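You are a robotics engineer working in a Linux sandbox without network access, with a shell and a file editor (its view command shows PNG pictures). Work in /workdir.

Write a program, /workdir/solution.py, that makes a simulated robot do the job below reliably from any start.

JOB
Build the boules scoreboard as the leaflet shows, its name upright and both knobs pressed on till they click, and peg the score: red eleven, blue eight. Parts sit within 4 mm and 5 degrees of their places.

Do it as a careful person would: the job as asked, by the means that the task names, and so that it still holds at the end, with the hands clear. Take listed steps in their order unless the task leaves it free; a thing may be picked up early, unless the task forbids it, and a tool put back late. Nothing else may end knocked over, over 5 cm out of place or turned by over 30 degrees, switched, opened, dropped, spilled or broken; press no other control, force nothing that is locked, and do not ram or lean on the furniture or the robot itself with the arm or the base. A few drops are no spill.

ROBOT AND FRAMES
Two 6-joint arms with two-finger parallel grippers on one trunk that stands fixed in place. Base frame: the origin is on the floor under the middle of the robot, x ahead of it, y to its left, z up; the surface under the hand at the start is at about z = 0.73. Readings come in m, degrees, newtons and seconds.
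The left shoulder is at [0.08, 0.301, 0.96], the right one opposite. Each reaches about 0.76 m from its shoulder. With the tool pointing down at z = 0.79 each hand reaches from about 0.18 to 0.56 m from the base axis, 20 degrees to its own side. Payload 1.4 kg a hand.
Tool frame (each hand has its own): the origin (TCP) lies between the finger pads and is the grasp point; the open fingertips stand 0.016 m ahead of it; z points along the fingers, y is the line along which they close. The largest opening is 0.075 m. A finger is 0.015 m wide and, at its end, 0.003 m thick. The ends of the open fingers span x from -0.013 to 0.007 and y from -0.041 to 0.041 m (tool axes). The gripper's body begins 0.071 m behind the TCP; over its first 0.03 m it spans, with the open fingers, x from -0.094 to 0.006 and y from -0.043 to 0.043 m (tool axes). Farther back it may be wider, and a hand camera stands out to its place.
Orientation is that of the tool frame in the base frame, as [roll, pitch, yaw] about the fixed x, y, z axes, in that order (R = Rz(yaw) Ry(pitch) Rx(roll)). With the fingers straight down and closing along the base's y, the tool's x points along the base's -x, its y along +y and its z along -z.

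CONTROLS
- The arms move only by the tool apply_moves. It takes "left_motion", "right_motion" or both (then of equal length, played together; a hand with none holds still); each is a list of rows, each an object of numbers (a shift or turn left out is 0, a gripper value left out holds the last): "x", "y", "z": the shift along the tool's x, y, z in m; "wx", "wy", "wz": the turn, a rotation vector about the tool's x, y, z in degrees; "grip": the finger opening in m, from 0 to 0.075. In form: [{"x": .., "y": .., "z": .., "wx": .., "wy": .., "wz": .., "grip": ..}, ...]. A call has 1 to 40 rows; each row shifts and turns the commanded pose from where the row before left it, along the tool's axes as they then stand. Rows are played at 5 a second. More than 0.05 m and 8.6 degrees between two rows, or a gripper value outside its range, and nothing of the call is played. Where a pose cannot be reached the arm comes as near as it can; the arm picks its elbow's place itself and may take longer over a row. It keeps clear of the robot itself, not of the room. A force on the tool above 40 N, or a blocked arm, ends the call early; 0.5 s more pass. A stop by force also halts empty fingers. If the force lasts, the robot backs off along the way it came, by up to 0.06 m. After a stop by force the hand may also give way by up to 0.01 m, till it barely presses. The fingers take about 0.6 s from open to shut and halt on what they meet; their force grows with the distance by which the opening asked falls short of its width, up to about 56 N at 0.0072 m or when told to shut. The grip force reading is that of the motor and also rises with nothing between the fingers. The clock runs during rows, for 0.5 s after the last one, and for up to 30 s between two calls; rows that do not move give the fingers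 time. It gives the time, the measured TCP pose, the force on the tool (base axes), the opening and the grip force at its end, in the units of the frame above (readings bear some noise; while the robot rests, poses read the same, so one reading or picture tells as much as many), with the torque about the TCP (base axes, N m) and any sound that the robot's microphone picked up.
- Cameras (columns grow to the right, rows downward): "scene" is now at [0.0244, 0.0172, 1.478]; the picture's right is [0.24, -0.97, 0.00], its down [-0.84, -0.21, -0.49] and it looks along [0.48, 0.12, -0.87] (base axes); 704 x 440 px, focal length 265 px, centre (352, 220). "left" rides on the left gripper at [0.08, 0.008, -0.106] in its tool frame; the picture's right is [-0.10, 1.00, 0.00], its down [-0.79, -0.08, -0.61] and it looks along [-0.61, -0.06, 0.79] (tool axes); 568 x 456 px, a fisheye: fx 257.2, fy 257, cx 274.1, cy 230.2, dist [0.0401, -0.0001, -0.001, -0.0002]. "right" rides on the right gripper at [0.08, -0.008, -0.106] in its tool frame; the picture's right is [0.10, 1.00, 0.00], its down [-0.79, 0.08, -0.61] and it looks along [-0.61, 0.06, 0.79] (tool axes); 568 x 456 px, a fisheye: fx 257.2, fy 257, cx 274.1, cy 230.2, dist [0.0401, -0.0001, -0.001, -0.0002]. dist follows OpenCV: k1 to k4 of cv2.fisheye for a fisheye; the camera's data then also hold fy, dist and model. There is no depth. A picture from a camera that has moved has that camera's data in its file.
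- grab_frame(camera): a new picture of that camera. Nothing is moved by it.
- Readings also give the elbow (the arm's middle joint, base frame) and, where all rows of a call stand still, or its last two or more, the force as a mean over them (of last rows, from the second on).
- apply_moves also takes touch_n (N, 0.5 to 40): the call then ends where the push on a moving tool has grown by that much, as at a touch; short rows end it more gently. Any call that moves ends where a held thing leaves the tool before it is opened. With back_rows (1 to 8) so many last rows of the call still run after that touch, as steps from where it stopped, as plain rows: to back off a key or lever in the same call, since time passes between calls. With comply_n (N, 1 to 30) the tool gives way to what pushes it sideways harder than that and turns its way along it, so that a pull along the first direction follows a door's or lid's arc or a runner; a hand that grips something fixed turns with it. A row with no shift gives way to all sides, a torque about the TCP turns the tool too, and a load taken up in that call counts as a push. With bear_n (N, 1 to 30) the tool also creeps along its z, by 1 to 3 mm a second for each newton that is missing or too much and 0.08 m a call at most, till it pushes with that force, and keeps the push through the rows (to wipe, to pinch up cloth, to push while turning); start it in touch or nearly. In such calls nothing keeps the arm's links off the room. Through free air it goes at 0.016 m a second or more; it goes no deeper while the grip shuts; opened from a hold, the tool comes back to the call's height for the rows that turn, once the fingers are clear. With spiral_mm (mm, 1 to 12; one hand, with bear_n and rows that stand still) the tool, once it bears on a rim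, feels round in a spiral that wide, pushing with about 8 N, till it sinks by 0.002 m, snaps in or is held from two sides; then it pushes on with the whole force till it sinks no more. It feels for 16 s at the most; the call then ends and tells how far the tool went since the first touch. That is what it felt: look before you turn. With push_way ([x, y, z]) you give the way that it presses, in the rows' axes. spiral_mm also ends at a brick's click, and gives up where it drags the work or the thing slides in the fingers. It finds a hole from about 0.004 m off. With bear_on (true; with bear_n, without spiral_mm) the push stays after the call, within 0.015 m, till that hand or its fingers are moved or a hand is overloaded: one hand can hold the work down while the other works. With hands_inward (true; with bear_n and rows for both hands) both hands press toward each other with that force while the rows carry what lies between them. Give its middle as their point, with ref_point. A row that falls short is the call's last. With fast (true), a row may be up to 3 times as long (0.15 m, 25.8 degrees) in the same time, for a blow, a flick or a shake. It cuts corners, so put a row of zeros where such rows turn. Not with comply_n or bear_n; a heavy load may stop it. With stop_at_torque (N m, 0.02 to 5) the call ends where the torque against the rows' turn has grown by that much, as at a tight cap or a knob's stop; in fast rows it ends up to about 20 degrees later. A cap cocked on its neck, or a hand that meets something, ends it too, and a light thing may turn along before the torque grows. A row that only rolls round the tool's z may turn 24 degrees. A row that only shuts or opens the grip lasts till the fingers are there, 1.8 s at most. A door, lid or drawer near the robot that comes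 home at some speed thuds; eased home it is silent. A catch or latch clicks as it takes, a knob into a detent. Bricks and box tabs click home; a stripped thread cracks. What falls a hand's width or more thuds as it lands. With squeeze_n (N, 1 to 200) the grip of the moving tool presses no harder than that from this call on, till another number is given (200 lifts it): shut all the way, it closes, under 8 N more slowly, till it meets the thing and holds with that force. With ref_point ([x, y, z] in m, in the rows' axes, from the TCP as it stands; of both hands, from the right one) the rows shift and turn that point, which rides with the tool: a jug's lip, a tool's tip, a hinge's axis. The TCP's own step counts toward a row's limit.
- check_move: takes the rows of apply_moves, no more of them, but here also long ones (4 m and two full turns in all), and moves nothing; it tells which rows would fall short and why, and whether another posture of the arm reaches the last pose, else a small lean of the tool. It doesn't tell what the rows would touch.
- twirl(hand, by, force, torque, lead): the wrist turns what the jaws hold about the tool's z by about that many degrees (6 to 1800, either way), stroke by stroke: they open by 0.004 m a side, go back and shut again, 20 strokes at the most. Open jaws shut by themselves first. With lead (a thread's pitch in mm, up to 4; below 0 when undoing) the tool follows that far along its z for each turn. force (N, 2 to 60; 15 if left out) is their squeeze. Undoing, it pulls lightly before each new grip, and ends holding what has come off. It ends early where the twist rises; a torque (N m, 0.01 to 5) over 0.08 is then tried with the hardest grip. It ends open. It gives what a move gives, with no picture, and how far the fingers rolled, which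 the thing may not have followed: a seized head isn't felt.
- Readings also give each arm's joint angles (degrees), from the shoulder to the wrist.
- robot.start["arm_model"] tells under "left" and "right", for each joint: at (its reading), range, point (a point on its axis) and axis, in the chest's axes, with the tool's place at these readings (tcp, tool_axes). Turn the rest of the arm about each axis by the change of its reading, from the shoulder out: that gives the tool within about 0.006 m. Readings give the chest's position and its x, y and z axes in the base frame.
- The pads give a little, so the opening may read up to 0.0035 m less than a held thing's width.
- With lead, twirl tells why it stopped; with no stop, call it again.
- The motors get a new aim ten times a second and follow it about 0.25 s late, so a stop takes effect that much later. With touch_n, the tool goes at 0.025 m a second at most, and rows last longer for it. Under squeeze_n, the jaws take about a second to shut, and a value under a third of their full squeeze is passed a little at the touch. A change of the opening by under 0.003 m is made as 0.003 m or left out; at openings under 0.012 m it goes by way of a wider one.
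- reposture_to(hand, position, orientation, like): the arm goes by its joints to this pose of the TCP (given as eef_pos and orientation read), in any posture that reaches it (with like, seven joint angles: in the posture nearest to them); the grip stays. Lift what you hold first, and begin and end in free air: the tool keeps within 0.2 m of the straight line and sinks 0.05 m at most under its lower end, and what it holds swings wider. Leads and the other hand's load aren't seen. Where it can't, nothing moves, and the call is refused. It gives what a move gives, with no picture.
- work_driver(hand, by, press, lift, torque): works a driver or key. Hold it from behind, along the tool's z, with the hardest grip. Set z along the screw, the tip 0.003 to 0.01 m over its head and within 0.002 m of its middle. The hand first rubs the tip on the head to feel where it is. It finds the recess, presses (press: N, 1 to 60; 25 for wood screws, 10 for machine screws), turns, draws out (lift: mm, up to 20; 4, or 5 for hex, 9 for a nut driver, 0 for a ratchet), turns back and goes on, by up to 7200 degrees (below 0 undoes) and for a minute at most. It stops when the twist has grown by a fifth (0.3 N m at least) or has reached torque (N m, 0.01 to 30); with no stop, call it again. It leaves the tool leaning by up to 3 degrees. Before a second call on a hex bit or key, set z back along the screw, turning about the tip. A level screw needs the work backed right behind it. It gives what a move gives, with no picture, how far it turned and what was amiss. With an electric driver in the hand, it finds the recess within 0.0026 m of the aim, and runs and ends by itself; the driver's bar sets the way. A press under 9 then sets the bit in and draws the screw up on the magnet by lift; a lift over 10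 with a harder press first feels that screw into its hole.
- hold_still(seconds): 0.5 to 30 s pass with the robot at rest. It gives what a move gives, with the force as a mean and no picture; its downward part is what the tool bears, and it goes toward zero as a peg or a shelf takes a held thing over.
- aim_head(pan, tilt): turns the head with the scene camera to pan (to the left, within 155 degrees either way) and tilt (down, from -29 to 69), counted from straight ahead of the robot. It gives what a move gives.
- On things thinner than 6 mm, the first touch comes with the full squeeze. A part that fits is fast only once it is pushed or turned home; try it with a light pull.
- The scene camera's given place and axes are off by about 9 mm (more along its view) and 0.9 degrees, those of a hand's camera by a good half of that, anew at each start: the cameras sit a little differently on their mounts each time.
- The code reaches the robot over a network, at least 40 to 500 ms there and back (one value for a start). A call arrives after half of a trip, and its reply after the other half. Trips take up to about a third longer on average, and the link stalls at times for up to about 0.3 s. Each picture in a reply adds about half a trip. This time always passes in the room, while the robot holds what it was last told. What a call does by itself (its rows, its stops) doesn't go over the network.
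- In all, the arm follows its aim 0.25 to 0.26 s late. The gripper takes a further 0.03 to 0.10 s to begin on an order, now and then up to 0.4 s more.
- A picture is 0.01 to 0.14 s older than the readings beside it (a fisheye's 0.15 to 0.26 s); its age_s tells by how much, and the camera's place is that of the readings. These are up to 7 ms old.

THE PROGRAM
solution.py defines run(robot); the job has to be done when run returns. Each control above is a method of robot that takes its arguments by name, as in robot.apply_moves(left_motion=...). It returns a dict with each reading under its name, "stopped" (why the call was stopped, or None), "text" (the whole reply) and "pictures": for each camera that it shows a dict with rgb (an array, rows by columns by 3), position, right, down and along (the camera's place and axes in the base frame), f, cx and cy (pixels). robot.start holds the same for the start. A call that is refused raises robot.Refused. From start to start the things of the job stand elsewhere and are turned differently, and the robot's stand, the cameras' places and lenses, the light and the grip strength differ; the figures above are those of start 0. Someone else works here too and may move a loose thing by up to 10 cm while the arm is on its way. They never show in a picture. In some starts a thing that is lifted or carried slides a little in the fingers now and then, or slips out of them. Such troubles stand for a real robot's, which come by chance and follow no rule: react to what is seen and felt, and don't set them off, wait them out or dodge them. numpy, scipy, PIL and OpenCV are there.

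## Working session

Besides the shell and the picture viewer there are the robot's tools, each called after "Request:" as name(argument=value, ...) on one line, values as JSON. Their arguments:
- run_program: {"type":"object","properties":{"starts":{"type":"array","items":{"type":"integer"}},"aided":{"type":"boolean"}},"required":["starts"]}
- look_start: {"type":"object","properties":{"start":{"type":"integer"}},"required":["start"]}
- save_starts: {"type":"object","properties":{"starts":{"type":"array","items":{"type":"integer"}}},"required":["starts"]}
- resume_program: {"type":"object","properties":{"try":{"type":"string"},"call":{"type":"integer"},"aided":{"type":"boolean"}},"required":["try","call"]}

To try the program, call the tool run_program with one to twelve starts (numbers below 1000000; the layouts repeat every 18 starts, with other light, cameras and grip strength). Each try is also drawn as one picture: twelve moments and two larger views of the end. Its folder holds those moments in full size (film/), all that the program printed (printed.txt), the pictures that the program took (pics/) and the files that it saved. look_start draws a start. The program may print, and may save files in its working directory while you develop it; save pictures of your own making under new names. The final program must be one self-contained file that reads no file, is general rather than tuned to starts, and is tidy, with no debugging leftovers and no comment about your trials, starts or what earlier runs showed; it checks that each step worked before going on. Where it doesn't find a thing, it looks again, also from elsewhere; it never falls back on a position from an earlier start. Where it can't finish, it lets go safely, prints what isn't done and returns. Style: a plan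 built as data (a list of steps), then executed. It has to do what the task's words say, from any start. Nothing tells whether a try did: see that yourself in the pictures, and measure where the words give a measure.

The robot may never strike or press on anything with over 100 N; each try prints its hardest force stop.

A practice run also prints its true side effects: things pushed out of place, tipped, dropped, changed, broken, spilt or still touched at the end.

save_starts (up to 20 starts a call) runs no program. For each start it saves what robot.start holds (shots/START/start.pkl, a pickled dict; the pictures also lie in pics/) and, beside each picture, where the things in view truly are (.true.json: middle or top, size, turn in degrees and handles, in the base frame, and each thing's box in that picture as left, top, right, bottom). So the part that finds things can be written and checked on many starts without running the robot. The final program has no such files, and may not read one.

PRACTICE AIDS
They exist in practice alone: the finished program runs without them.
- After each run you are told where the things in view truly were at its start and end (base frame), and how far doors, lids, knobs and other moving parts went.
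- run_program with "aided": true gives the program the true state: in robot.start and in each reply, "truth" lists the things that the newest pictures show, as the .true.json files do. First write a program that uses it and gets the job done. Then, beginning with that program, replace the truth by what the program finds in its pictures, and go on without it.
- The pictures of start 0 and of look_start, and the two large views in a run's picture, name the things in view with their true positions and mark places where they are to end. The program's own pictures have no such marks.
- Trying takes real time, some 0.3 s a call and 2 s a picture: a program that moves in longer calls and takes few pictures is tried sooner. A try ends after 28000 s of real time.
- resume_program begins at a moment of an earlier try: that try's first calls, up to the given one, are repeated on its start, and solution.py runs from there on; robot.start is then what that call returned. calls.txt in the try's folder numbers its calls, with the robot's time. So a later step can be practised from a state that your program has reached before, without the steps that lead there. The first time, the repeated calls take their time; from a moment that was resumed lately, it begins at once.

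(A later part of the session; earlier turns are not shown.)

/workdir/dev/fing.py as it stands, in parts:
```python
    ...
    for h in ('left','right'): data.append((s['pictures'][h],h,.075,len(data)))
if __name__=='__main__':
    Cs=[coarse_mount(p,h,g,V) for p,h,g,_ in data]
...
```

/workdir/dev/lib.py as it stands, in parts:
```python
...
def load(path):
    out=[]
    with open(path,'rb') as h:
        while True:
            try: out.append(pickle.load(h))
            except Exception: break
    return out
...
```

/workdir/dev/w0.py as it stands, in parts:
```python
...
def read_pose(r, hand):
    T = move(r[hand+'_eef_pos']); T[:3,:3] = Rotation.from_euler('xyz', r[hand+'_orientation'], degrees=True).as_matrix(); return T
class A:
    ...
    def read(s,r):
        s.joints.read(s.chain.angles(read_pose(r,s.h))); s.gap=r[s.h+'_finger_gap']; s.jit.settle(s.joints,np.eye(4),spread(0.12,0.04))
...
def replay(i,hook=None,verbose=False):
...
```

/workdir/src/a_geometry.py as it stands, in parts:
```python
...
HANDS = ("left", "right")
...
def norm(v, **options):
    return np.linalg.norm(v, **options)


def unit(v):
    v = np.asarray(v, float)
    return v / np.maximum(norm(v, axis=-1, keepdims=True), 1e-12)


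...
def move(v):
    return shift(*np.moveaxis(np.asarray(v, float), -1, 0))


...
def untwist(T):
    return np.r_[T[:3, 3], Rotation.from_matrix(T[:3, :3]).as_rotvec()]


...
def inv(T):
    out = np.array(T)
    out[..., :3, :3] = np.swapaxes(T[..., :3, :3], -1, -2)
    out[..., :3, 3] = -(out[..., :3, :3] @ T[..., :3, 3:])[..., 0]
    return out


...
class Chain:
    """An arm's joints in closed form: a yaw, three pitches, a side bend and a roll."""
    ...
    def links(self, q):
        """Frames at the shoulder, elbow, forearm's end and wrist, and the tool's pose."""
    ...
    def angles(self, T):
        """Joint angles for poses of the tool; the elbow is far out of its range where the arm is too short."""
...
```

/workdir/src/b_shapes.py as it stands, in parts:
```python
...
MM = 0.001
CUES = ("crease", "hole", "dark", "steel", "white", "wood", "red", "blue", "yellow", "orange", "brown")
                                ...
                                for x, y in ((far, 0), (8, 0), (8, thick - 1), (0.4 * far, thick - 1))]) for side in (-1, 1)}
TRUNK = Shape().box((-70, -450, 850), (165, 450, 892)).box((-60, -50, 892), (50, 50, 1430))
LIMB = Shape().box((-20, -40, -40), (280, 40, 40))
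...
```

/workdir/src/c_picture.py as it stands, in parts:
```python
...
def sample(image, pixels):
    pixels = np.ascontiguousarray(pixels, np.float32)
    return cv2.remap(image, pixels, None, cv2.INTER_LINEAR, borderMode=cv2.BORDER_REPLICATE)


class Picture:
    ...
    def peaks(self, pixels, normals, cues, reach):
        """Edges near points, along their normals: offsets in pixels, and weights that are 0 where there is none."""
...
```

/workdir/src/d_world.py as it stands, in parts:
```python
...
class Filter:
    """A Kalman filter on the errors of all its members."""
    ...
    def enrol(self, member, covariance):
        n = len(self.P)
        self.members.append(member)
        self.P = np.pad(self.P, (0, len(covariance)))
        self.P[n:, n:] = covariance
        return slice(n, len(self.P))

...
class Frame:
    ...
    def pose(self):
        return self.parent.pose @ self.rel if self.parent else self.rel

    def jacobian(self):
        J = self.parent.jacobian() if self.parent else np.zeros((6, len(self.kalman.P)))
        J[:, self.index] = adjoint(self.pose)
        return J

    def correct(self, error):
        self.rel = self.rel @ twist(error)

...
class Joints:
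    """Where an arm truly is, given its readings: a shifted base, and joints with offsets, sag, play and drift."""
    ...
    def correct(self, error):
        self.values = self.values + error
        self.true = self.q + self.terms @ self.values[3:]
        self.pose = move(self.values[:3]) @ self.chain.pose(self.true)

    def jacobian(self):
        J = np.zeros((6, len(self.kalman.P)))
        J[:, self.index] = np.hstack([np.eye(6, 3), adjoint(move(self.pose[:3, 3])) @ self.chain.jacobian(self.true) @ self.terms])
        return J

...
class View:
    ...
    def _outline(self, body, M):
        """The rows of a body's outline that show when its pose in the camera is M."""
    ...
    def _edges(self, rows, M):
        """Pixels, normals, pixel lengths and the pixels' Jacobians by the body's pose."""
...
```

View /workdir/pics/a.png

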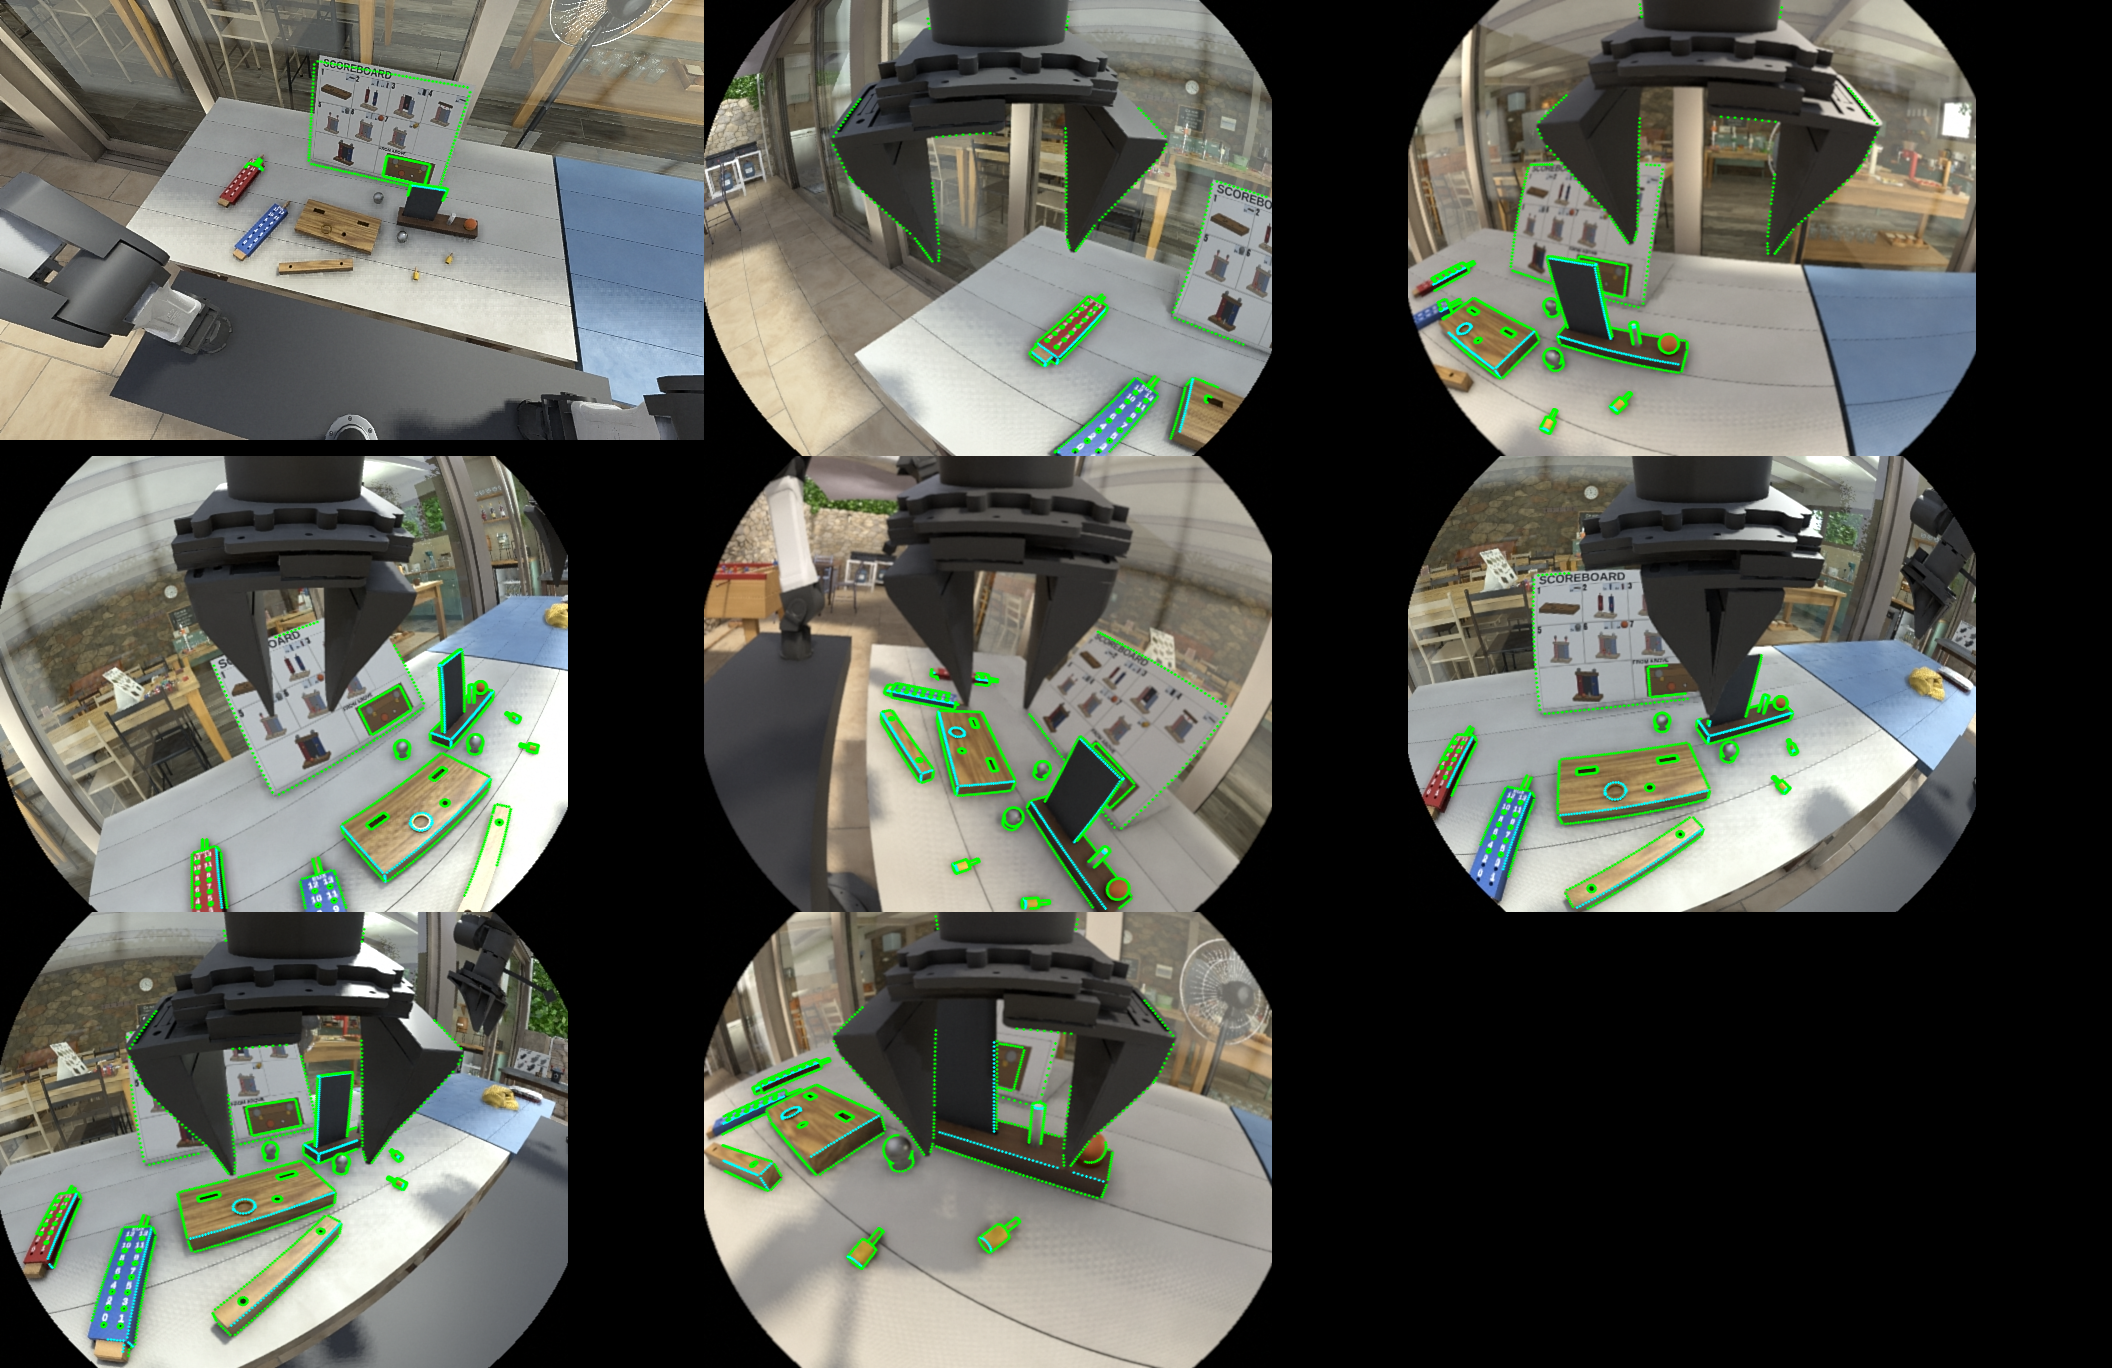

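```bash
cd /workdir/dev; sed -i 's/.box((-60, -50, 892), (50, 50, 1430))/.box((-60, -45, 892), (40, 45, 1330))/' ../src/b_shapes.py
cat > t.py <<'EOF'
from w0 import *
from multiprocessing import Pool
def job(i):
    cols=[];res=[];Q=[]
    def hook(i,cam,v,out):
        for b,f in out:
            Q.append((i,cam,b.kind,f.quality,f.length,f.surprise))
            if b.kind=='jaws' or f.quality<0.4: continue
            M=inv(v.camera.pose)@b.pose
            if b.kind=='leaflet': continue
            rows=v._outline(b,M)
            if len(rows)<10: continue
            px,n,ln,J=v._edges(rows,M); sc=norm((n[:,None]@J)[:,0][:,:3],axis=1)*MM
            t=sample(v.picture.tone,(px-2.2*n)[None])[0]-v.picture.white; o=sample(v.picture.tone,(px+2.2*n)[None])[0]-v.picture.white
            for c in set(rows[:,3]):
                k=rows[:,3]==c
                if k.sum()>4: cols.append((i,cam,b.kind,CUES[int(c)],np.median(t[k],0),np.median(o[k],0),np.median(sc[k])))
            off,st=v.picture.peaks(px,n,rows[:,3].astype(int),3); w=st*np.exp(-0.5*(off/1.5)**2); k=w.argmax(1); a=np.arange(len(k))
            res.append((b.kind,np.c_[rows[:,:4],rows[:,8:11],off[a,k]/sc,st[a,k],sc]))
    w=replay(i,hook)
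    return cols,res,Q,[a.joints.values for a in w.arms.values()],[untwist(a.tool.rel) for a in w.arms.values()]
if __name__=='__main__':
    cv2.setNumThreads(1)
    R=Pool(2).map(job,range(18)); pickle.dump(R,open('stat.pkl','wb'))
EOF
export OMP_NUM_THREADS=1 OPENBLAS_NUM_THREADS=1; time python t.py
cat > t2.py <<'EOF'
from lib import *
R=pickle.load(open('stat.pkl','rb'))
cols=[c for r in R for c in r[0]]
np.set_printoptions(precision=2)
for key in sorted({c[2:4] for c in cols}):
    if key[1]=='crease': continue
    t=np.array([c[4] for c in cols if c[2:4]==key and (c[6]>0.6 or key[0] in('foot','holder','bar'))]); o=np.array([c[5] for c in cols if c[2:4]==key])
    if not len(t): continue
    a=t[:,0]-(t[:,1]+t[:,2])/2; b=(t[:,1]-t[:,2])*.866; p=[2,10,50,90,98]
    print(key,len(t),'hue',np.percentile(np.degrees(np.arctan2(b,a)),p).round(),'sat',np.percentile(np.hypot(a,b),p),'v',np.percentile(t.max(1),p))
Q=[q for r in R for q in r[2]]
for k in sorted({q[2] for q in Q}):
    for cam in (('scene',),('left','right')):
        v=np.array([q[3:] for q in Q if q[2]==k and q[1] in cam and q[4]>30])
        if len(v): print(k,cam[0],len(v),np.percentile(v[:,0],[2,10,50,90]),np.percentile(v[:,2],[50,90,99]))
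V=np.array([v for r in R for v in r[3]]); print(V[:,:3].mean(0)*1000,V[:,:3].std(0)*1000); print(V[:,3:].mean(0).reshape(5,6)); print(V[:,3:].std(0).reshape(5,6))
V=np.array([r[4] for r in R]); print(V.mean(0)*[1000,1000,1000,57,57,57],V.std(0)*[1000,1000,1000,57,57,57])
EOF
python t2.py
```

```text
('bar', 'hole') 121 hue [21. 29. 38. 42. 43.] sat [0.42 0.5  0.69 0.85 0.95] v [-1.83 -1.63 -1.23 -0.52 -0.31]
('bar', 'wood') 124 hue [31. 33. 37. 40. 41.] sat [0.17 0.24 0.37 0.46 0.49] v [-0.83 -0.64 -0.32 -0.12  0.25]
('blue', 'blue') 52 hue [-144. -143. -141. -138. -136.] sat [0.25 0.49 0.67 0.72 0.73] v [-0.8  -0.17 -0.09 -0.04  0.04]
('blue', 'hole') 56 hue [-145. -144. -141. -137. -136.] sat [0.6  0.71 0.87 1.01 1.08] v [-1.32 -0.96 -0.62 -0.38 -0.22]
('blue', 'wood') 25 hue [23. 34. 36. 42. 47.] sat [0.17 0.26 0.33 0.36 0.37] v [-0.24 -0.15 -0.08 -0.02  0.02]
('chalk', 'white') 33 hue [-144.  -59.   26.   43.   49.] sat [0.01 0.01 0.03 0.07 0.12] v [-0.51 -0.32 -0.14 -0.    0.29]
('foot', 'hole') 132 hue [34. 38. 41. 42. 43.] sat [0.51 0.66 0.77 0.9  0.99] v [-1.54 -1.39 -1.14 -0.81 -0.35]
('foot', 'wood') 138 hue [32. 34. 38. 40. 42.] sat [0.2  0.27 0.4  0.49 0.51] v [-0.75 -0.61 -0.26 -0.16 -0.06]
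('holder', 'brown') 123 hue [18. 24. 27. 30. 34.] sat [0.12 0.15 0.22 0.28 0.3 ] v [-1.51 -1.27 -1.09 -0.93 -0.69]
('jack', 'orange') 37 hue [26. 27. 29. 31. 33.] sat [0.75 0.8  0.87 0.95 1.01] v [-0.71 -0.29 -0.07  0.04  0.21]
('knob', 'steel') 77 hue [ 29.  36.  48.  69. 102.] sat [0.01 0.02 0.05 0.08 0.1 ] v [-0.8  -0.71 -0.56 -0.47 -0.21]
('peg', 'wood') 108 hue [30. 33. 37. 40. 43.] sat [0.19 0.23 0.29 0.37 0.39] v [-1.03 -0.36 -0.16  0.02  0.51]
('peg', 'yellow') 106 hue [45. 47. 50. 52. 56.] sat [0.51 0.6  0.81 0.92 1.06] v [-0.78 -0.33  0.    0.2   0.55]
('red', 'hole') 42 hue [-1.  0.  1.  4.  6.] sat [0.75 0.77 1.05 1.21 1.37] v [-1.15 -0.9  -0.59 -0.35 -0.26]
('red', 'red') 33 hue [0. 1. 2. 3. 7.] sat [0.54 0.66 0.79 0.81 0.83] v [-0.7  -0.23 -0.11 -0.06 -0.01]
('red', 'wood') 16 hue [23. 29. 34. 37. 47.] sat [0.28 0.3  0.34 0.37 0.38] v [-0.2  -0.17 -0.11  0.04  0.05]
('slate', 'dark') 43 hue [-166. -156. -141.    4.  145.] sat [0.   0.01 0.04 0.07 0.11] v [-1.47 -1.28 -1.15 -1.02 -0.92]
bar scene 18 [0.75 0.84 0.88 0.91] [0.7  1.28 1.46]
bar left 105 [0.45 0.56 0.82 0.9 ] [1.42 5.32 9.97]
blue scene 17 [0.64 0.66 0.74 0.81] [1.08 2.28 2.77]
blue left 113 [0.4  0.52 0.72 0.86] [ 1.34  3.69 11.19]
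chalk scene 4 [0.62 0.63 0.69 0.74] [0.3  1.2  1.49]
chalk left 88 [0.17 0.23 0.47 0.73] [0.45 2.19 4.05]
foot scene 18 [0.75 0.81 0.87 0.9 ] [2.2  4.73 9.13]
foot left 121 [0.56 0.6  0.73 0.81] [ 4.6  12.26 33.53]
holder scene 18 [0.8  0.84 0.88 0.92] [1.86 3.26 4.17]
holder left 108 [0.37 0.6  0.77 0.86] [ 2.76  8.63 14.04]
jack scene 14 [0.61 0.69 0.76 0.78] [1.06 2.01 2.4 ]
jack left 87 [0.46 0.53 0.67 0.76] [0.79 3.45 9.13]
jaws left 108 [0.63 0.68 0.78 0.85] [ 0.47  4.39 15.01]
knob scene 32 [0.42 0.55 0.66 0.72] [0.24 1.27 1.81]
knob left 170 [0.32 0.48 0.65 0.76] [0.69 2.43 4.82]
leaflet scene 17 [0.5  0.51 0.57 0.65] [13.66 21.29 24.67]
leaflet left 117 [0.44 0.5  0.6  0.76] [ 7.99 18.13 27.96]
peg scene 34 [0.24 0.41 0.59 0.67] [0.28 0.91 1.65]
peg left 184 [0.31 0.4  0.54 0.64] [ 1.07  3.47 10.88]
red scene 17 [0.55 0.57 0.67 0.73] [1.94 3.46 6.88]
red left 99 [0.4  0.46 0.67 0.82] [ 2.85  9.33 22.31]
slate scene 18 [0.65 0.71 0.84 0.9 ] [0.73 1.76 2.51]
slate left 101 [0.51 0.6  0.79 0.87] [ 2.84 10.99 27.21]
[-0.2   0.6  -0.35] [11.16  2.58  3.05]
[[-0.16  0.03 -0.17  0.69  0.24  0.07]
 [ 0.    0.25 -0.46 -0.23  0.14  0.04]
 [ 0.    0.    0.    0.    0.03  0.01]
 [ 0.06  0.   -0.01  0.   -0.02  0.02]
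 [-0.01  0.01  0.    0.01  0.07 -0.04]]
[[0.43 0.33 0.55 2.21 1.2  2.  ]
 [0.   0.88 1.02 1.08 0.36 0.15]
 [0.   0.   0.   0.02 0.09 0.04]
 [0.08 0.02 0.01 0.02 0.05 0.06]
 [0.03 0.01 0.01 0.02 0.08 0.05]]
[[ 0.13  0.19  0.24 -0.01 -0.25 -0.  ]
 [-0.4  -0.18 -0.21 -0.3   0.14  0.02]] [[0.53 0.46 0.37 0.11 0.15 0.06]
 [0.76 0.55 0.47 0.17 0.19 0.08]]
real	0m25.120s
user	0m49.143s
sys	0m0.288s
```

```bash
cd /workdir/dev; cat > t2.py <<'EOF'
from w0 import *
R=pickle.load(open('stat.pkl','rb'))
np.set_printoptions(precision=1)
for i,r in enumerate(R[:18]): print(i,r[3][0][:3]*1000,r[3][1][:3]*1000, r[3][0][3:9],r[3][1][3:9])
from collections import defaultdict
D=defaultdict(list)
for r in R:
    for kind,a in r[1]:
        for row in a[(a[:,8]>0.3)&(a[:,9]>1.0)]:
            o=unit(row[4:7]); p=row[:3]*1000
            if kind in('peg','knob','chalk','jack'): key=(kind,CUES[int(row[3])],'rim' if abs(abs(o[2])-.7071)<.001 else 'side',int(round(p[2]/6)*6))
            elif row[3]==1: key=(kind,'hole',round(abs(p[0])/20)*20,tuple((np.abs(o)>.7)*np.sign(o).astype(int)))
            else: key=(kind,CUES[int(row[3])],tuple(int(round(v)) if abs(u)>.6 else '' for v,u in zip(p,o))) if abs(np.abs(o).max()-.7071)<.001 else (kind,'round',int(p[2]//10*10))
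            D[key].append(row[7])
for k in sorted(D,key=str):
    if len(D[k])>120 and 'crease' not in k: print(str(k).replace('np.int64',''),len(D[k]),round(np.median(D[k]),2),end=' | ')
EOF
python t2.py
```

```text
0 [-6.8 -1.1 -2.1] [-14.    1.2   1.9] [ 0.1 -0.2 -0.6 -0.5  1.5  0.4] [-0.4  0.2 -0.4 -1.3  0.9  3.5]
1 [ 7.2 -0.7  3.1] [-16.2  -2.2   0.2] [-0.1  0.3  0.4  1.7  0.5 -0.9] [ 0.3 -0.   0.1 -3.4 -0.1 -1.8]
2 [-7.3  4.3  1. ] [-8.4 -1.4 -1.1] [-0.7  0.9 -0.5 -0.7 -1.7  1.8] [-0.6  0.2 -0.7 -0.7 -0.8  0.3]
3 [6.7 2.  0.1] [-6.9 -2.5 -3.6] [-0.6  0.1  0.   2.  -1.3 -0.8] [ 0.7 -0.  -1.1 -0.1  1.7  2.9]
4 [-30.1  10.4  -9.9] [-4.4  0.8  0.2] [ 0.4 -0.2 -2.  -5.6 -0.7  3.8] [-0.2  0.2 -0.4  0.3 -0.1 -0.7]
5 [-3.1  4.8 -0.6] [-8.1  1.5 -1.1] [-0.9 -0.2  0.5 -0.3 -2.3  1.5] [ 0.3 -0.4 -0.6 -0.6  1.8 -0.9]
6 [ 0.9  0.5 -1.3] [-17.    0.6   4.4] [-0.1  0.1 -0.8  1.5  0.6 -0.9] [-0.4  0.   0.1 -3.4  0.6  1.5]
7 [ 8.2 -1.3 -0.9] [ 4.  -0.5 -1.8] [ 0.3  0.1 -0.3  2.9  1.7 -1.1] [-0.3 -0.4 -0.   1.5  0.4  1. ]
8 [17.5 -1.4  1.2] [17.5 -1.9  5.8] [-0.5  0.   0.8  3.6  0.6  0.5] [-0.9  0.7  0.9  3.  -1.1 -0.3]
9 [ 5.2 -1.5 -1.3] [ 5.6 -3.1  0. ] [-0.4  0.3 -0.7  2.4 -0.2 -3. ] [-0.7 -0.1  0.4  1.8 -1.1  4.2]
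10 [13.7  2.3  3.7] [-26.    1.6  -4.3] [-0.6 -0.2  0.7  2.6 -1.8 -1.4] [ 0.1  0.2 -0.  -4.1  1.  -1.2]
11 [ 3.2  3.9 -3.8] [ 2.4 -0.6 -2.3] [-0.4 -0.4 -0.3  1.8 -1.1  1.8] [-0.7 -0.4 -0.2  1.9 -0.9 -1.2]
12 [ 5.3  1.2 -0.3] [12.7  0.1 -2.4] [-0.2  0.1 -0.   1.4 -0.6 -1.4] [ 0.  -0.4 -0.1  3.7  1.   1.5]
13 [-5.1 -0.8  0.7] [ 2.4  2.2 -0.7] [ 0.2  0.1 -0.6 -0.   1.6  0.8] [-0.3 -0.4  0.2  1.4  0.8 -1.7]
14 [-0.1 -0.5  2.5] [ 3.3  2.3 -1.5] [-0.3  0.4 -0.3  0.7 -0.1 -2.3] [-0.2 -0.6  0.1  1.2  0.2 -3.4]
15 [8.  0.3 3.9] [2.7 0.5 2.2] [-0.2  0.   0.5  1.3  0.5 -1.1] [-0.2  0.6 -0.3  1.2  0.3 -2. ]
16 [11.6  3.3 -0.6] [17.4 -1.3 -5.3] [ 0.4  0.2 -0.4  3.3  0.9  3.1] [ 0.8 -0.2 -0.1  4.5  0.7 -2.6]
17 [-2.6 -2.9  4.3] [-6.6  1.3 -3.2] [ 0.5  0.2  0.1 -0.2  3.1 -0.3] [ 0.3 -0.1 -0.5  0.1  2.3  3.3]
('bar', 'wood', ('', -12, 0)) 379 -0.02 | ('bar', 'wood', ('', 12, 24)) 395 -0.05 | ('foot', 'wood', ('', -52, 0)) 176 -0.94 | ('holder', 'brown', ('', -25, 0)) 123 -0.29 | ('knob', 'steel', 'side', 24) 138 0.02 | ('knob', 'steel', 'side', 30) 136 -0.03 | ('peg', 'wood', 'rim', 18) 297 -0.51 | ('peg', 'wood', 'side', 12) 148 0.02 | ('peg', 'wood', 'side', 6) 202 0.23 | ('peg', 'yellow', 'rim', -18) 345 -0.87 | ('peg', 'yellow', 'rim', 0) 330 0.08 | ('peg', 'yellow', 'side', -12) 228 0.24 | ('peg', 'yellow', 'side', -6) 170 0.28 | 
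```

```bash
cd /workdir/dev; cat > t2.py <<'EOF'
from w0 import *
R=pickle.load(open('stat.pkl','rb'))
np.set_printoptions(precision=1)
E=[];E2=[];B=[];O=[]
for i,r in enumerate(R):
    s=pickle.load(open(f'/workdir/shots/{i}/start.pkl','rb'))
    for h,v,tl in zip(HANDS,r[3],r[4]):
        ch=Chain(s,h); T=read_pose(s,h); j=Joints(Filter(),ch,ch.angles(T)); j.correct(v); E.append((j.pose[:3,3]-T[:3,3])*1000)
        B.append(v[:3]*1000*[1,ch.side,1]); O.append(v[3:9])
E=np.array(E); print(E.mean(0),E.std(0),np.abs(E).max(0))
B=np.array(B);O=np.array(O); c=np.linalg.lstsq(O,B,rcond=None)[0]; print(c,(B-O@c).std(0))
print(-ch.jacobian(ch.angles(T))[:3].T*1000*[1,ch.side,1])
EOF
python t2.py
```

```text
[-1.4  1.1  0.8] [3.1 6.7 1.3] [12.  19.3  2.7]
[[ 6.3 -1.2 -1.8]
 [ 1.2 -0.   4.1]
 [ 5.8  1.9  3.7]
 [ 4.3 -0.2 -0.1]
 [-1.9  1.7  0.8]
 [ 0.1 -0.5 -0.1]] [1.9 1.2 1.6]
[[ 1.4 -4.6 -0. ]
 [ 0.1  0.   4.5]
 [ 4.5  1.1  3.6]
 [ 4.1  1.  -0.7]
 [-0.7  2.8  0.2]
 [ 0.  -0.8 -0. ]]
```

```bash
cd /workdir/dev; cat > t.py <<'EOF'
import w0
from w0 import *
from multiprocessing import Pool
class J2(Joints):
    def __init__(self,kalman,chain,q):
        self.kalman,self.chain=kalman,chain; self.extra=Ex(kalman)
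        sigma=np.r_[[0.012]*3,[1,1,1,2.5,2,2],self.SAG,self.SLUMP,self.PLAY,self.DRIFT]
        self.index=kalman.enrol(self,np.diag(sigma**2)); self.values,self.way,self.q=np.zeros(len(sigma)),np.zeros(6),q; self.extra.j=self; self.read(q)
    def dirs(self):
        sh,el,end,wr,t=self.chain.links(self.true)
        return np.array([unit(np.cross(sh[:3,1],Z)),end[:3,0],end[:3,2],t[:3,0],t[:3,2],sh[:3,1]]).T
    def correct(self,e):
        super().correct(e); self.pose=move(self.dirs()@self.extra.v)@self.pose
    def jacobian(self):
        J=super().jacobian(); J[:3,self.extra.index]=self.dirs(); return J
class Ex:
    def __init__(s,k): s.v=np.zeros(6); s.index=k.enrol(s,np.eye(6)*0.012**2)
    def correct(s,e): s.v=s.v+e
w0.Joints=J2
def job(i):
    w=replay(i); P=np.sqrt(np.diag(w.kalman.P))
    return [np.r_[a.joints.values[:3]*1000,a.joints.extra.v*1000,a.joints.values[3:9],P[a.joints.index][:3]*1000,P[a.joints.extra.index]*1000] for a in w.arms.values()]
if __name__=='__main__':
    cv2.setNumThreads(1)
    R=np.array(Pool(2).map(job,range(18))).reshape(36,-1); np.set_printoptions(precision=1); print(R[[8,21,16,33,3,13]]); print(R.std(0)[:15], R.mean(0)[15:]); print(np.corrcoef(R[:,:15].T)[9:,:9])
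EOF
export OMP_NUM_THREADS=1 OPENBLAS_NUM_THREADS=1; time python t.py
```

```text
[[-31.   11.1 -14.    9.4  -8.1  -1.6   1.   -0.1  -2.8   0.2  -0.6  -1.2  -5.6  -0.6   3.6   1.    1.1   4.8   2.9   7.7   3.4   1.7   7.7   1.7]
 [-22.5   2.8 -14.1  -3.2 -11.2   1.5  -9.2 -13.6  -3.5   0.7   0.6   1.2  -7.5   1.2  -0.8   1.7   1.6   2.2   2.9   8.3   6.7   3.5   8.2   2.4]
 [ 17.7  -2.5  -1.5  -0.8  10.8   2.8   2.  -10.5   1.2  -0.4  -0.3   0.3   4.3   0.5   0.5   0.9   1.1   3.8   2.8   7.4   2.9   1.6   7.1   1.5]
 [ 17.3   0.4  -6.2  -3.7  -0.2   2.5  -0.2  -5.6  -5.7   1.1   0.5   0.3   3.6   0.6  -2.2   0.9   1.2   2.5   2.8   8.5   4.5   2.4   8.3   2. ]
 [-15.   -1.2  -3.5   1.7  -3.3  -4.7  -5.1  -6.6  -3.4   0.7   0.3   0.4  -4.3   0.1  -1.5   1.4   1.5   3.4   3.    8.8   6.5   2.8   8.8   2.6]
 [-15.   -1.7   4.2   3.    0.5  -5.1  -3.9  -3.4   5.3  -0.8  -0.    0.6  -3.9   0.4   1.    1.3   1.4   3.5   5.6   8.7   5.    2.6   8.5   2. ]]
[11.   3.2  5.5  4.6  6.9  5.   4.7  6.3  3.6  0.5  0.4  0.5  2.7  1.2  1.9] [1.3 1.3 4.1 4.  8.  4.5 2.5 7.7 2.2]
[[-0.  -0.1 -0.1 -0.1 -0.2 -0.2 -0.2  0.  -0.2]
 [-0.  -0.2 -0.1 -0.1 -0.4 -0.3 -0.3 -0.  -0.4]
 [ 0.1 -0.2  0.  -0.3 -0.1  0.  -0.3 -0.2 -0.1]
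 [ 0.9 -0.2  0.4 -0.1  0.4  0.2  0.4  0.2  0.2]
 [-0.1 -0.4  0.1 -0.  -0.2 -0.2 -0.1  0.1  0. ]
 [-0.3  0.2 -0.2  0.4 -0.2 -0.2  0.  -0.   0. ]]
real	0m26.647s
user	0m51.489s
sys	0m0.307s
```

```bash
cd /workdir/dev; cat > t2.py <<'EOF'
from w0 import *
np.set_printoptions(precision=2)
D=[]
for i in range(18):
    L=load(f'/workdir/survey/{i}/log.pkl'); s=L[0][2]; ch={h:Chain(s,h) for h in HANDS}; prev={h:ch[h].angles(read_pose(s,h)) for h in HANDS}; last=s
    for n,a,r in L[1:]:
        if r and 'left_eef_pos' in r: last=r
        if n=='note':
            for k,h in enumerate(HANDS):
                q=ch[h].angles(read_pose(last,h)); c=a[1][h]; d=c-prev[h]; prev[h]=c
                j=Joints(Filter(),ch[h],q); lever=np.diag(j.terms[:,6:12])
                D.append(np.r_[i,k,d,c-q,lever,q])
D=np.array(D)
for j in range(6):
    k=np.abs(D[:,2+j])>3; sg=np.sign(D[k,2+j]); lag=D[k,8+j]; lev=D[k,14+j]
    A=np.c_[sg,sg*np.abs(lev),lev,np.ones(k.sum())]; c=np.linalg.lstsq(A,lag,rcond=None)[0]
    per=[np.median((lag*sg)[(D[k,0]==i)&(D[k,1]==h)]) for i in range(18) for h in (0,1) if ((D[k,0]==i)&(D[k,1]==h)).sum()>2]
    print(j,k.sum(),c,'res',(lag-A@c).std().round(2),'pct',np.percentile(lag*sg,[2,10,50,90,98]),'per arm',np.percentile(per,[0,10,50,90,100]))
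k=(D[:,0]==4)&(D[:,1]==0); print(np.c_[np.sign(D[k,2:8])*(np.abs(D[k,2:8])>2),D[k,8:14]])
EOF
python t2.py; sed -n 1,12p ../runs/006_start4/calls.txt | cut -c1-300; python -c "
from lib import *
L=load('/workdir/survey/4/log.pkl'); print(L[1][2]['text']); print(L[1][2].keys())"
```

```text
0 224 [ 0.34  0.    0.   -0.17] res 0.83 pct [-0.29 -0.09  0.2   0.54  2.01] per arm [-0.08  0.02  0.21  0.35  0.45]
1 159 [  4.17 -18.83  25.36  -5.97] res 1.75 pct [-3.1   0.02  0.37  0.81  4.4 ] per arm [0.07 0.21 0.36 0.51 0.89]
2 159 [-6.12 22.55 -4.14  1.77] res 2.1 pct [-4.4   0.02  0.45  0.92  4.99] per arm [0.11 0.24 0.46 0.73 0.91]
3 205 [-1.8  51.46 46.53 -2.05] res 1.27 pct [-5.14 -0.08  0.31  0.75  1.82] per arm [0.15 0.2  0.3  0.48 0.67]
1 1.8 s apply_moves
2 5.9 s apply_moves
3 7.3 s hold_still
4 7.7 s grab_frame
5 11.3 s apply_moves
6 12.7 s hold_still
7 13.2 s grab_frame
8 13.7 s grab_frame
9 16.9 s apply_moves
10 18.2 s hold_still
11 18.7 s grab_frame
12 19.3 s grab_frame
clock: 1.8
left_eef_pos: [0.2308, 0.4082, 0.9903]
left_orientation: [179.3, 10.0, -148.5]
left_force: [0.7, 0.2, -0.5]
left_moment: [0.01, 0.0, -0.07]
left_finger_gap: 0.0749
left_gripper_force: 0.1
left_joint angles: [-31.7, -14.9, 0.0, 114.2, 70.6, 90.7, -0.3]
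left_elbow: [0.0189, 0.275, 1.215]
right_eef_pos: [0.2278, -0.1895, 0.9903]
right_orientation: [179.8, 9.8, -147.7]
right_force: [3.8, 3.0, 2.6]
right_moment: [-0.02, 0.08, -0.06]
right_finger_gap: 0.0749
right_gripper_force: 0.0
right_joint angles: [33.2, -14.9, 0.0, 114.3, 70.8, 89.9, 0.8]
right_elbow: [0.0201, -0.3261, 1.215]
left joints allow a turn about the tool's z of: [130.0, -130.0]
right joints allow a turn about the tool's z of: [130.0, -130.0]
chest position: [-0.0002, 0.0001, 0.9601]
chest axes: [[1.0, 0.0, 0.0], [0.0, 1.0, 0.0], [0.0, 0.0, 1.0]]
head pan, tilt: [12.4, 65.9]
dict_keys(['stopped', 'text', 'clock', 'left_eef_pos', 'left_orientation', 'left_force', 'left_moment', 'left_finger_gap', 'left_gripper_force', 'left_joint angles', 'left_elbow', 'right_eef_pos', 'right_orientation', 'right_force', 'right_moment', 'right_finger_gap', 'right_gripper_force', 'right_joint angles', 'right_elbow', "left joints allow a turn about the tool's z of", "right joints allow a turn about the tool's z of", 'chest position', 'chest axes', 'head pan, tilt', 'truth', 'pictures'])Traceback (most recent call last):
  File "/workdir/dev/t2.py", line 18, in <module>
    print(j,k.sum(),c,'res',(lag-A@c).std().round(2),'pct',np.percentile(lag*sg,[2,10,50,90,98]),'per arm',np.percentile(per,[0,10,50,90,100]))
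                                                                                                           ~~~~~~~~~~~~~^^^^^^^^^^^^^^^^^^^^^^
    return _quantile_unchecked(
        a, q, axis, out, overwrite_input, method, keepdims, weights)
    return _ureduce(a,
                    func=_quantile_ureduce_func,
    ...<5 lines>...
                    overwrite_input=overwrite_input,
                    method=method)
    r = func(a, **kwargs)
    result = _quantile(arr,
                       quantiles=q,
    ...<2 lines>...
                       out=out,
                       weights=wgt)
    slices_having_nans = np.isnan(arr[-1, ...])
                                  ~~~^^^^^^^^^
IndexError: index -1 is out of bounds for axis 0 with size 0
```

```bash
cd /workdir/dev; cat > t2.py <<'EOF'
from w0 import *
np.set_printoptions(precision=2)
D=[]
for i in range(18):
    L=load(f'/workdir/survey/{i}/log.pkl'); s=L[0][2]; ch={h:Chain(s,h) for h in HANDS}; prev={h:ch[h].angles(read_pose(s,h)) for h in HANDS}; last=s; m=0
    for n,a,r in L[1:]:
        if r and 'left_eef_pos' in r: last=r
        if n=='note':
            m+=1
            for k,h in enumerate(HANDS):
                q=ch[h].angles(read_pose(last,h)); c=a[1][h]; d=c-prev[h]; prev[h]=c
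                j=Joints(Filter(),ch[h],q); lever=np.diag(j.terms[:,6:12])
                if np.abs(c-q).max()>2:
                    if np.abs(d).max()>1: print(i,m,h,c,c-q,ch[h].pose(c)[:3,3],[l[:200] for l in last['text'].split('\n') if ':' not in l or l.split(':')[0] not in last])
                else: D.append(np.r_[i,k,d,c-q,lever,q])
D=np.array(D)
for j in range(6):
    k=np.abs(D[:,2+j])>1; sg=np.sign(D[k,2+j]); lag=D[k,8+j]; lev=D[k,14+j]
    A=np.c_[sg,sg*np.abs(lev),lev,np.ones(k.sum())]; c=np.linalg.lstsq(A,lag,rcond=None)[0]
    per=[np.median((lag*sg)[(D[k,0]==i)&(D[k,1]==h)]) for i in range(18) for h in (0,1) if ((D[k,0]==i)&(D[k,1]==h)).sum()>1]
    print(j,k.sum(),c,'res',(lag-A@c).std().round(2),'pct',np.percentile(lag*sg,[2,10,50,90,98]),'per arm',np.percentile(per or [0],[0,10,50,90,100]))
print(ch['left'].low,ch['left'].high)
EOF
python t2.py
```

```text
0 7 left [ 13.74 -31.98 141.5   45.48  90.     0.01] [-1.76 -1.3   2.62 -1.5   0.17 -1.36] [0.25 0.25 0.92] []
1 7 left [ 34.96 -45.04 144.44  45.6   90.01   0.01] [-0.84 -5.54  5.68 -2.9  -0.17 -3.29] [0.21 0.19 0.94] []
1 8 left [ 34.96 -13.54 111.81  61.73  90.     0.01] [ 0.37 -4.66  5.91 -3.61  0.93 -1.79] [0.26 0.16 1.  ] []
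1 9 left [-79.99 -15.32 114.63  70.7   90.     0.01] [-2.62  1.57  3.34 -5.22 -3.45 -3.77] [0.09 0.5  0.99] []
5 11 right [48.05 64.42 41.2  59.38 90.    0.02] [-0.42  1.76 -2.87  1.21 -0.34 -0.54] [0.41 0.09 0.82] []
8 7 left [ 38.54 -56.88 146.48  55.39  89.99  -0.02] [  0.61 -13.87  11.06  -1.85   0.25  -4.88] [0.17 0.21 0.94] []
8 8 left [ 38.56 -13.58 111.78  61.8   90.    -0.01] [  3.06 -10.46  13.9   -7.44   2.19  -2.12] [0.26 0.14 1.  ] []
8 9 left [-80.01 -15.36 114.6   70.77  90.    -0.01] [ -6.06   3.12   6.75 -10.36  -6.4   -9.17] [0.09 0.5  0.99] []
10 7 left [ 24.12 -53.97 146.21  52.76  89.98  -0.02] [ -3.25 -12.17  10.16  -2.48   0.01  -4.56] [0.2  0.24 0.94] []
10 8 left [ 24.13 -13.58 111.85  61.74  90.    -0.01] [-0.8  -9.3  12.14 -6.66  2.06 -1.86] [0.29 0.2  1.  ] []
10 9 left [-80.01 -15.37 114.66  70.71  90.    -0.01] [-9.73  0.71  7.14 -9.53 -5.91 -8.57] [0.09 0.5  0.99] []
12 7 left [ 31.93 -35.3  142.92  47.38  89.99  -0.02] [-0.25 -3.56  4.98 -2.38  0.49 -1.82] [0.21 0.2  0.92] []
12 8 left [ 31.94 -13.55 111.81  61.74  90.    -0.01] [ 0.13 -2.56  4.37 -1.98  0.55 -1.53] [0.27 0.17 1.  ] []
12 9 left [-80.01 -15.33 114.62  70.71  90.    -0.01] [-2.22  0.51  2.64 -3.61 -1.32 -3.07] [0.09 0.5  0.99] []
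15 7 left [ 43.89 -43.18 143.95  44.23  90.     0.01] [ 1.2  -4.56  4.99 -2.58  0.45 -2.25] [0.2  0.17 0.94] []
15 8 left [ 43.89 -13.6  111.86  61.73  90.     0.  ] [ 1.61 -3.21  4.4  -2.77  0.74 -1.39] [0.24 0.13 1.  ] []
15 9 left [-80.   -15.38 114.67  70.7   90.     0.  ] [-0.21  1.38  2.86 -4.24 -2.52 -2.38] [0.09 0.5  0.99] []
0 221 [ 0.21  0.    0.   -0.04] res 0.26 pct [-0.29 -0.1   0.19  0.5   0.74] per arm [-0.08  0.02  0.18  0.36  0.45]
1 180 [-0.23  2.19  1.22 -0.31] res 0.3 pct [-0.43 -0.05  0.36  0.71  1.06] per arm [0.07 0.21 0.33 0.51 0.89]
2 198 [ 0.93 -1.69  1.76 -0.55] res 0.41 pct [-0.41  0.03  0.44  0.84  1.19] per arm [0.17 0.28 0.42 0.63 0.74]
3 194 [ 0.08  5.41  2.91 -0.18] res 0.34 pct [-0.73  0.    0.31  0.67  1.15] per arm [0.15 0.18 0.3  0.47 0.67]
4 84 [  0.02 393.49 339.28  -0.06] res 0.17 pct [-0.17  0.    0.25  0.52  0.65] per arm [0.01 0.07 0.25 0.44 0.67]
5 120 [   0.26 -141.45 -168.9    -0.05] res 0.26 pct [-0.32 -0.01  0.28  0.63  0.81] per arm [-0.05  0.11  0.28  0.5   0.64]
[-148.  -88.    2.  -88.    2. -118.] [173. 118. 175.  88. 178. 118.]
```

```bash
cd /workdir/dev; cat > t2.py <<'EOF'
from w0 import *
for i in (8,0,5):
    L=load(f'/workdir/survey/{i}/log.pkl'); base=set(L[1][2].keys())
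    for k,(n,a,r) in enumerate(L[1:]):
        if n=='apply_moves':
            ex={x:r[x] for x in r if x not in base}
            if ex or len(r['text'].split('\n'))!=len(L[1][2]['text'].split('\n')): print(i,k,ex,[l for l in r['text'].split('\n') if l.split(':')[0] not in base])
EOF
python t2.py
```

```text
8 20 {'left_mean force': [-0.2, 1.24, -1.01], 'right_mean force': [-2.35, 0.91, -2.27]} ['left_mean force: [-0.2, 1.24, -1.01]', 'right_mean force: [-2.35, 0.91, -2.27]']
8 22 {'left hand out of reach, approached as far as the arm can': "row 3 (row 3: the arm would meet the robot's body; short by 0.004 m and 1.0 degrees)"} ["left hand out of reach, approached as far as the arm can: row 3 (row 3: the arm would meet the robot's body; short by 0.004 m and 1.0 degrees)"]
8 26 {} []
8 28 {} []
8 30 {} []
8 32 {} []
0 20 {'left_mean force': [-1.38, 1.39, -1.75], 'right_mean force': [-0.98, 0.12, -2.06]} ['left_mean force: [-1.38, 1.39, -1.75]', 'right_mean force: [-0.98, 0.12, -2.06]']
0 22 {'left hand out of reach, approached as far as the arm can': "row 4 (row 4: the arm would meet the robot's body; short by 0.008 m and 1.0 degrees)"} ["left hand out of reach, approached as far as the arm can: row 4 (row 4: the arm would meet the robot's body; short by 0.008 m and 1.0 degrees)"]
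0 26 {} []
0 28 {} []
0 30 {} []
0 32 {} []
5 20 {'left_mean force': [-1.06, 1.1, -1.37], 'right_mean force': [0.51, 1.24, -1.39]} ['left_mean force: [-1.06, 1.1, -1.37]', 'right_mean force: [0.51, 1.24, -1.39]']
5 22 {} []
5 26 {} []
5 28 {} []
5 30 {} []
5 32 {} []
```

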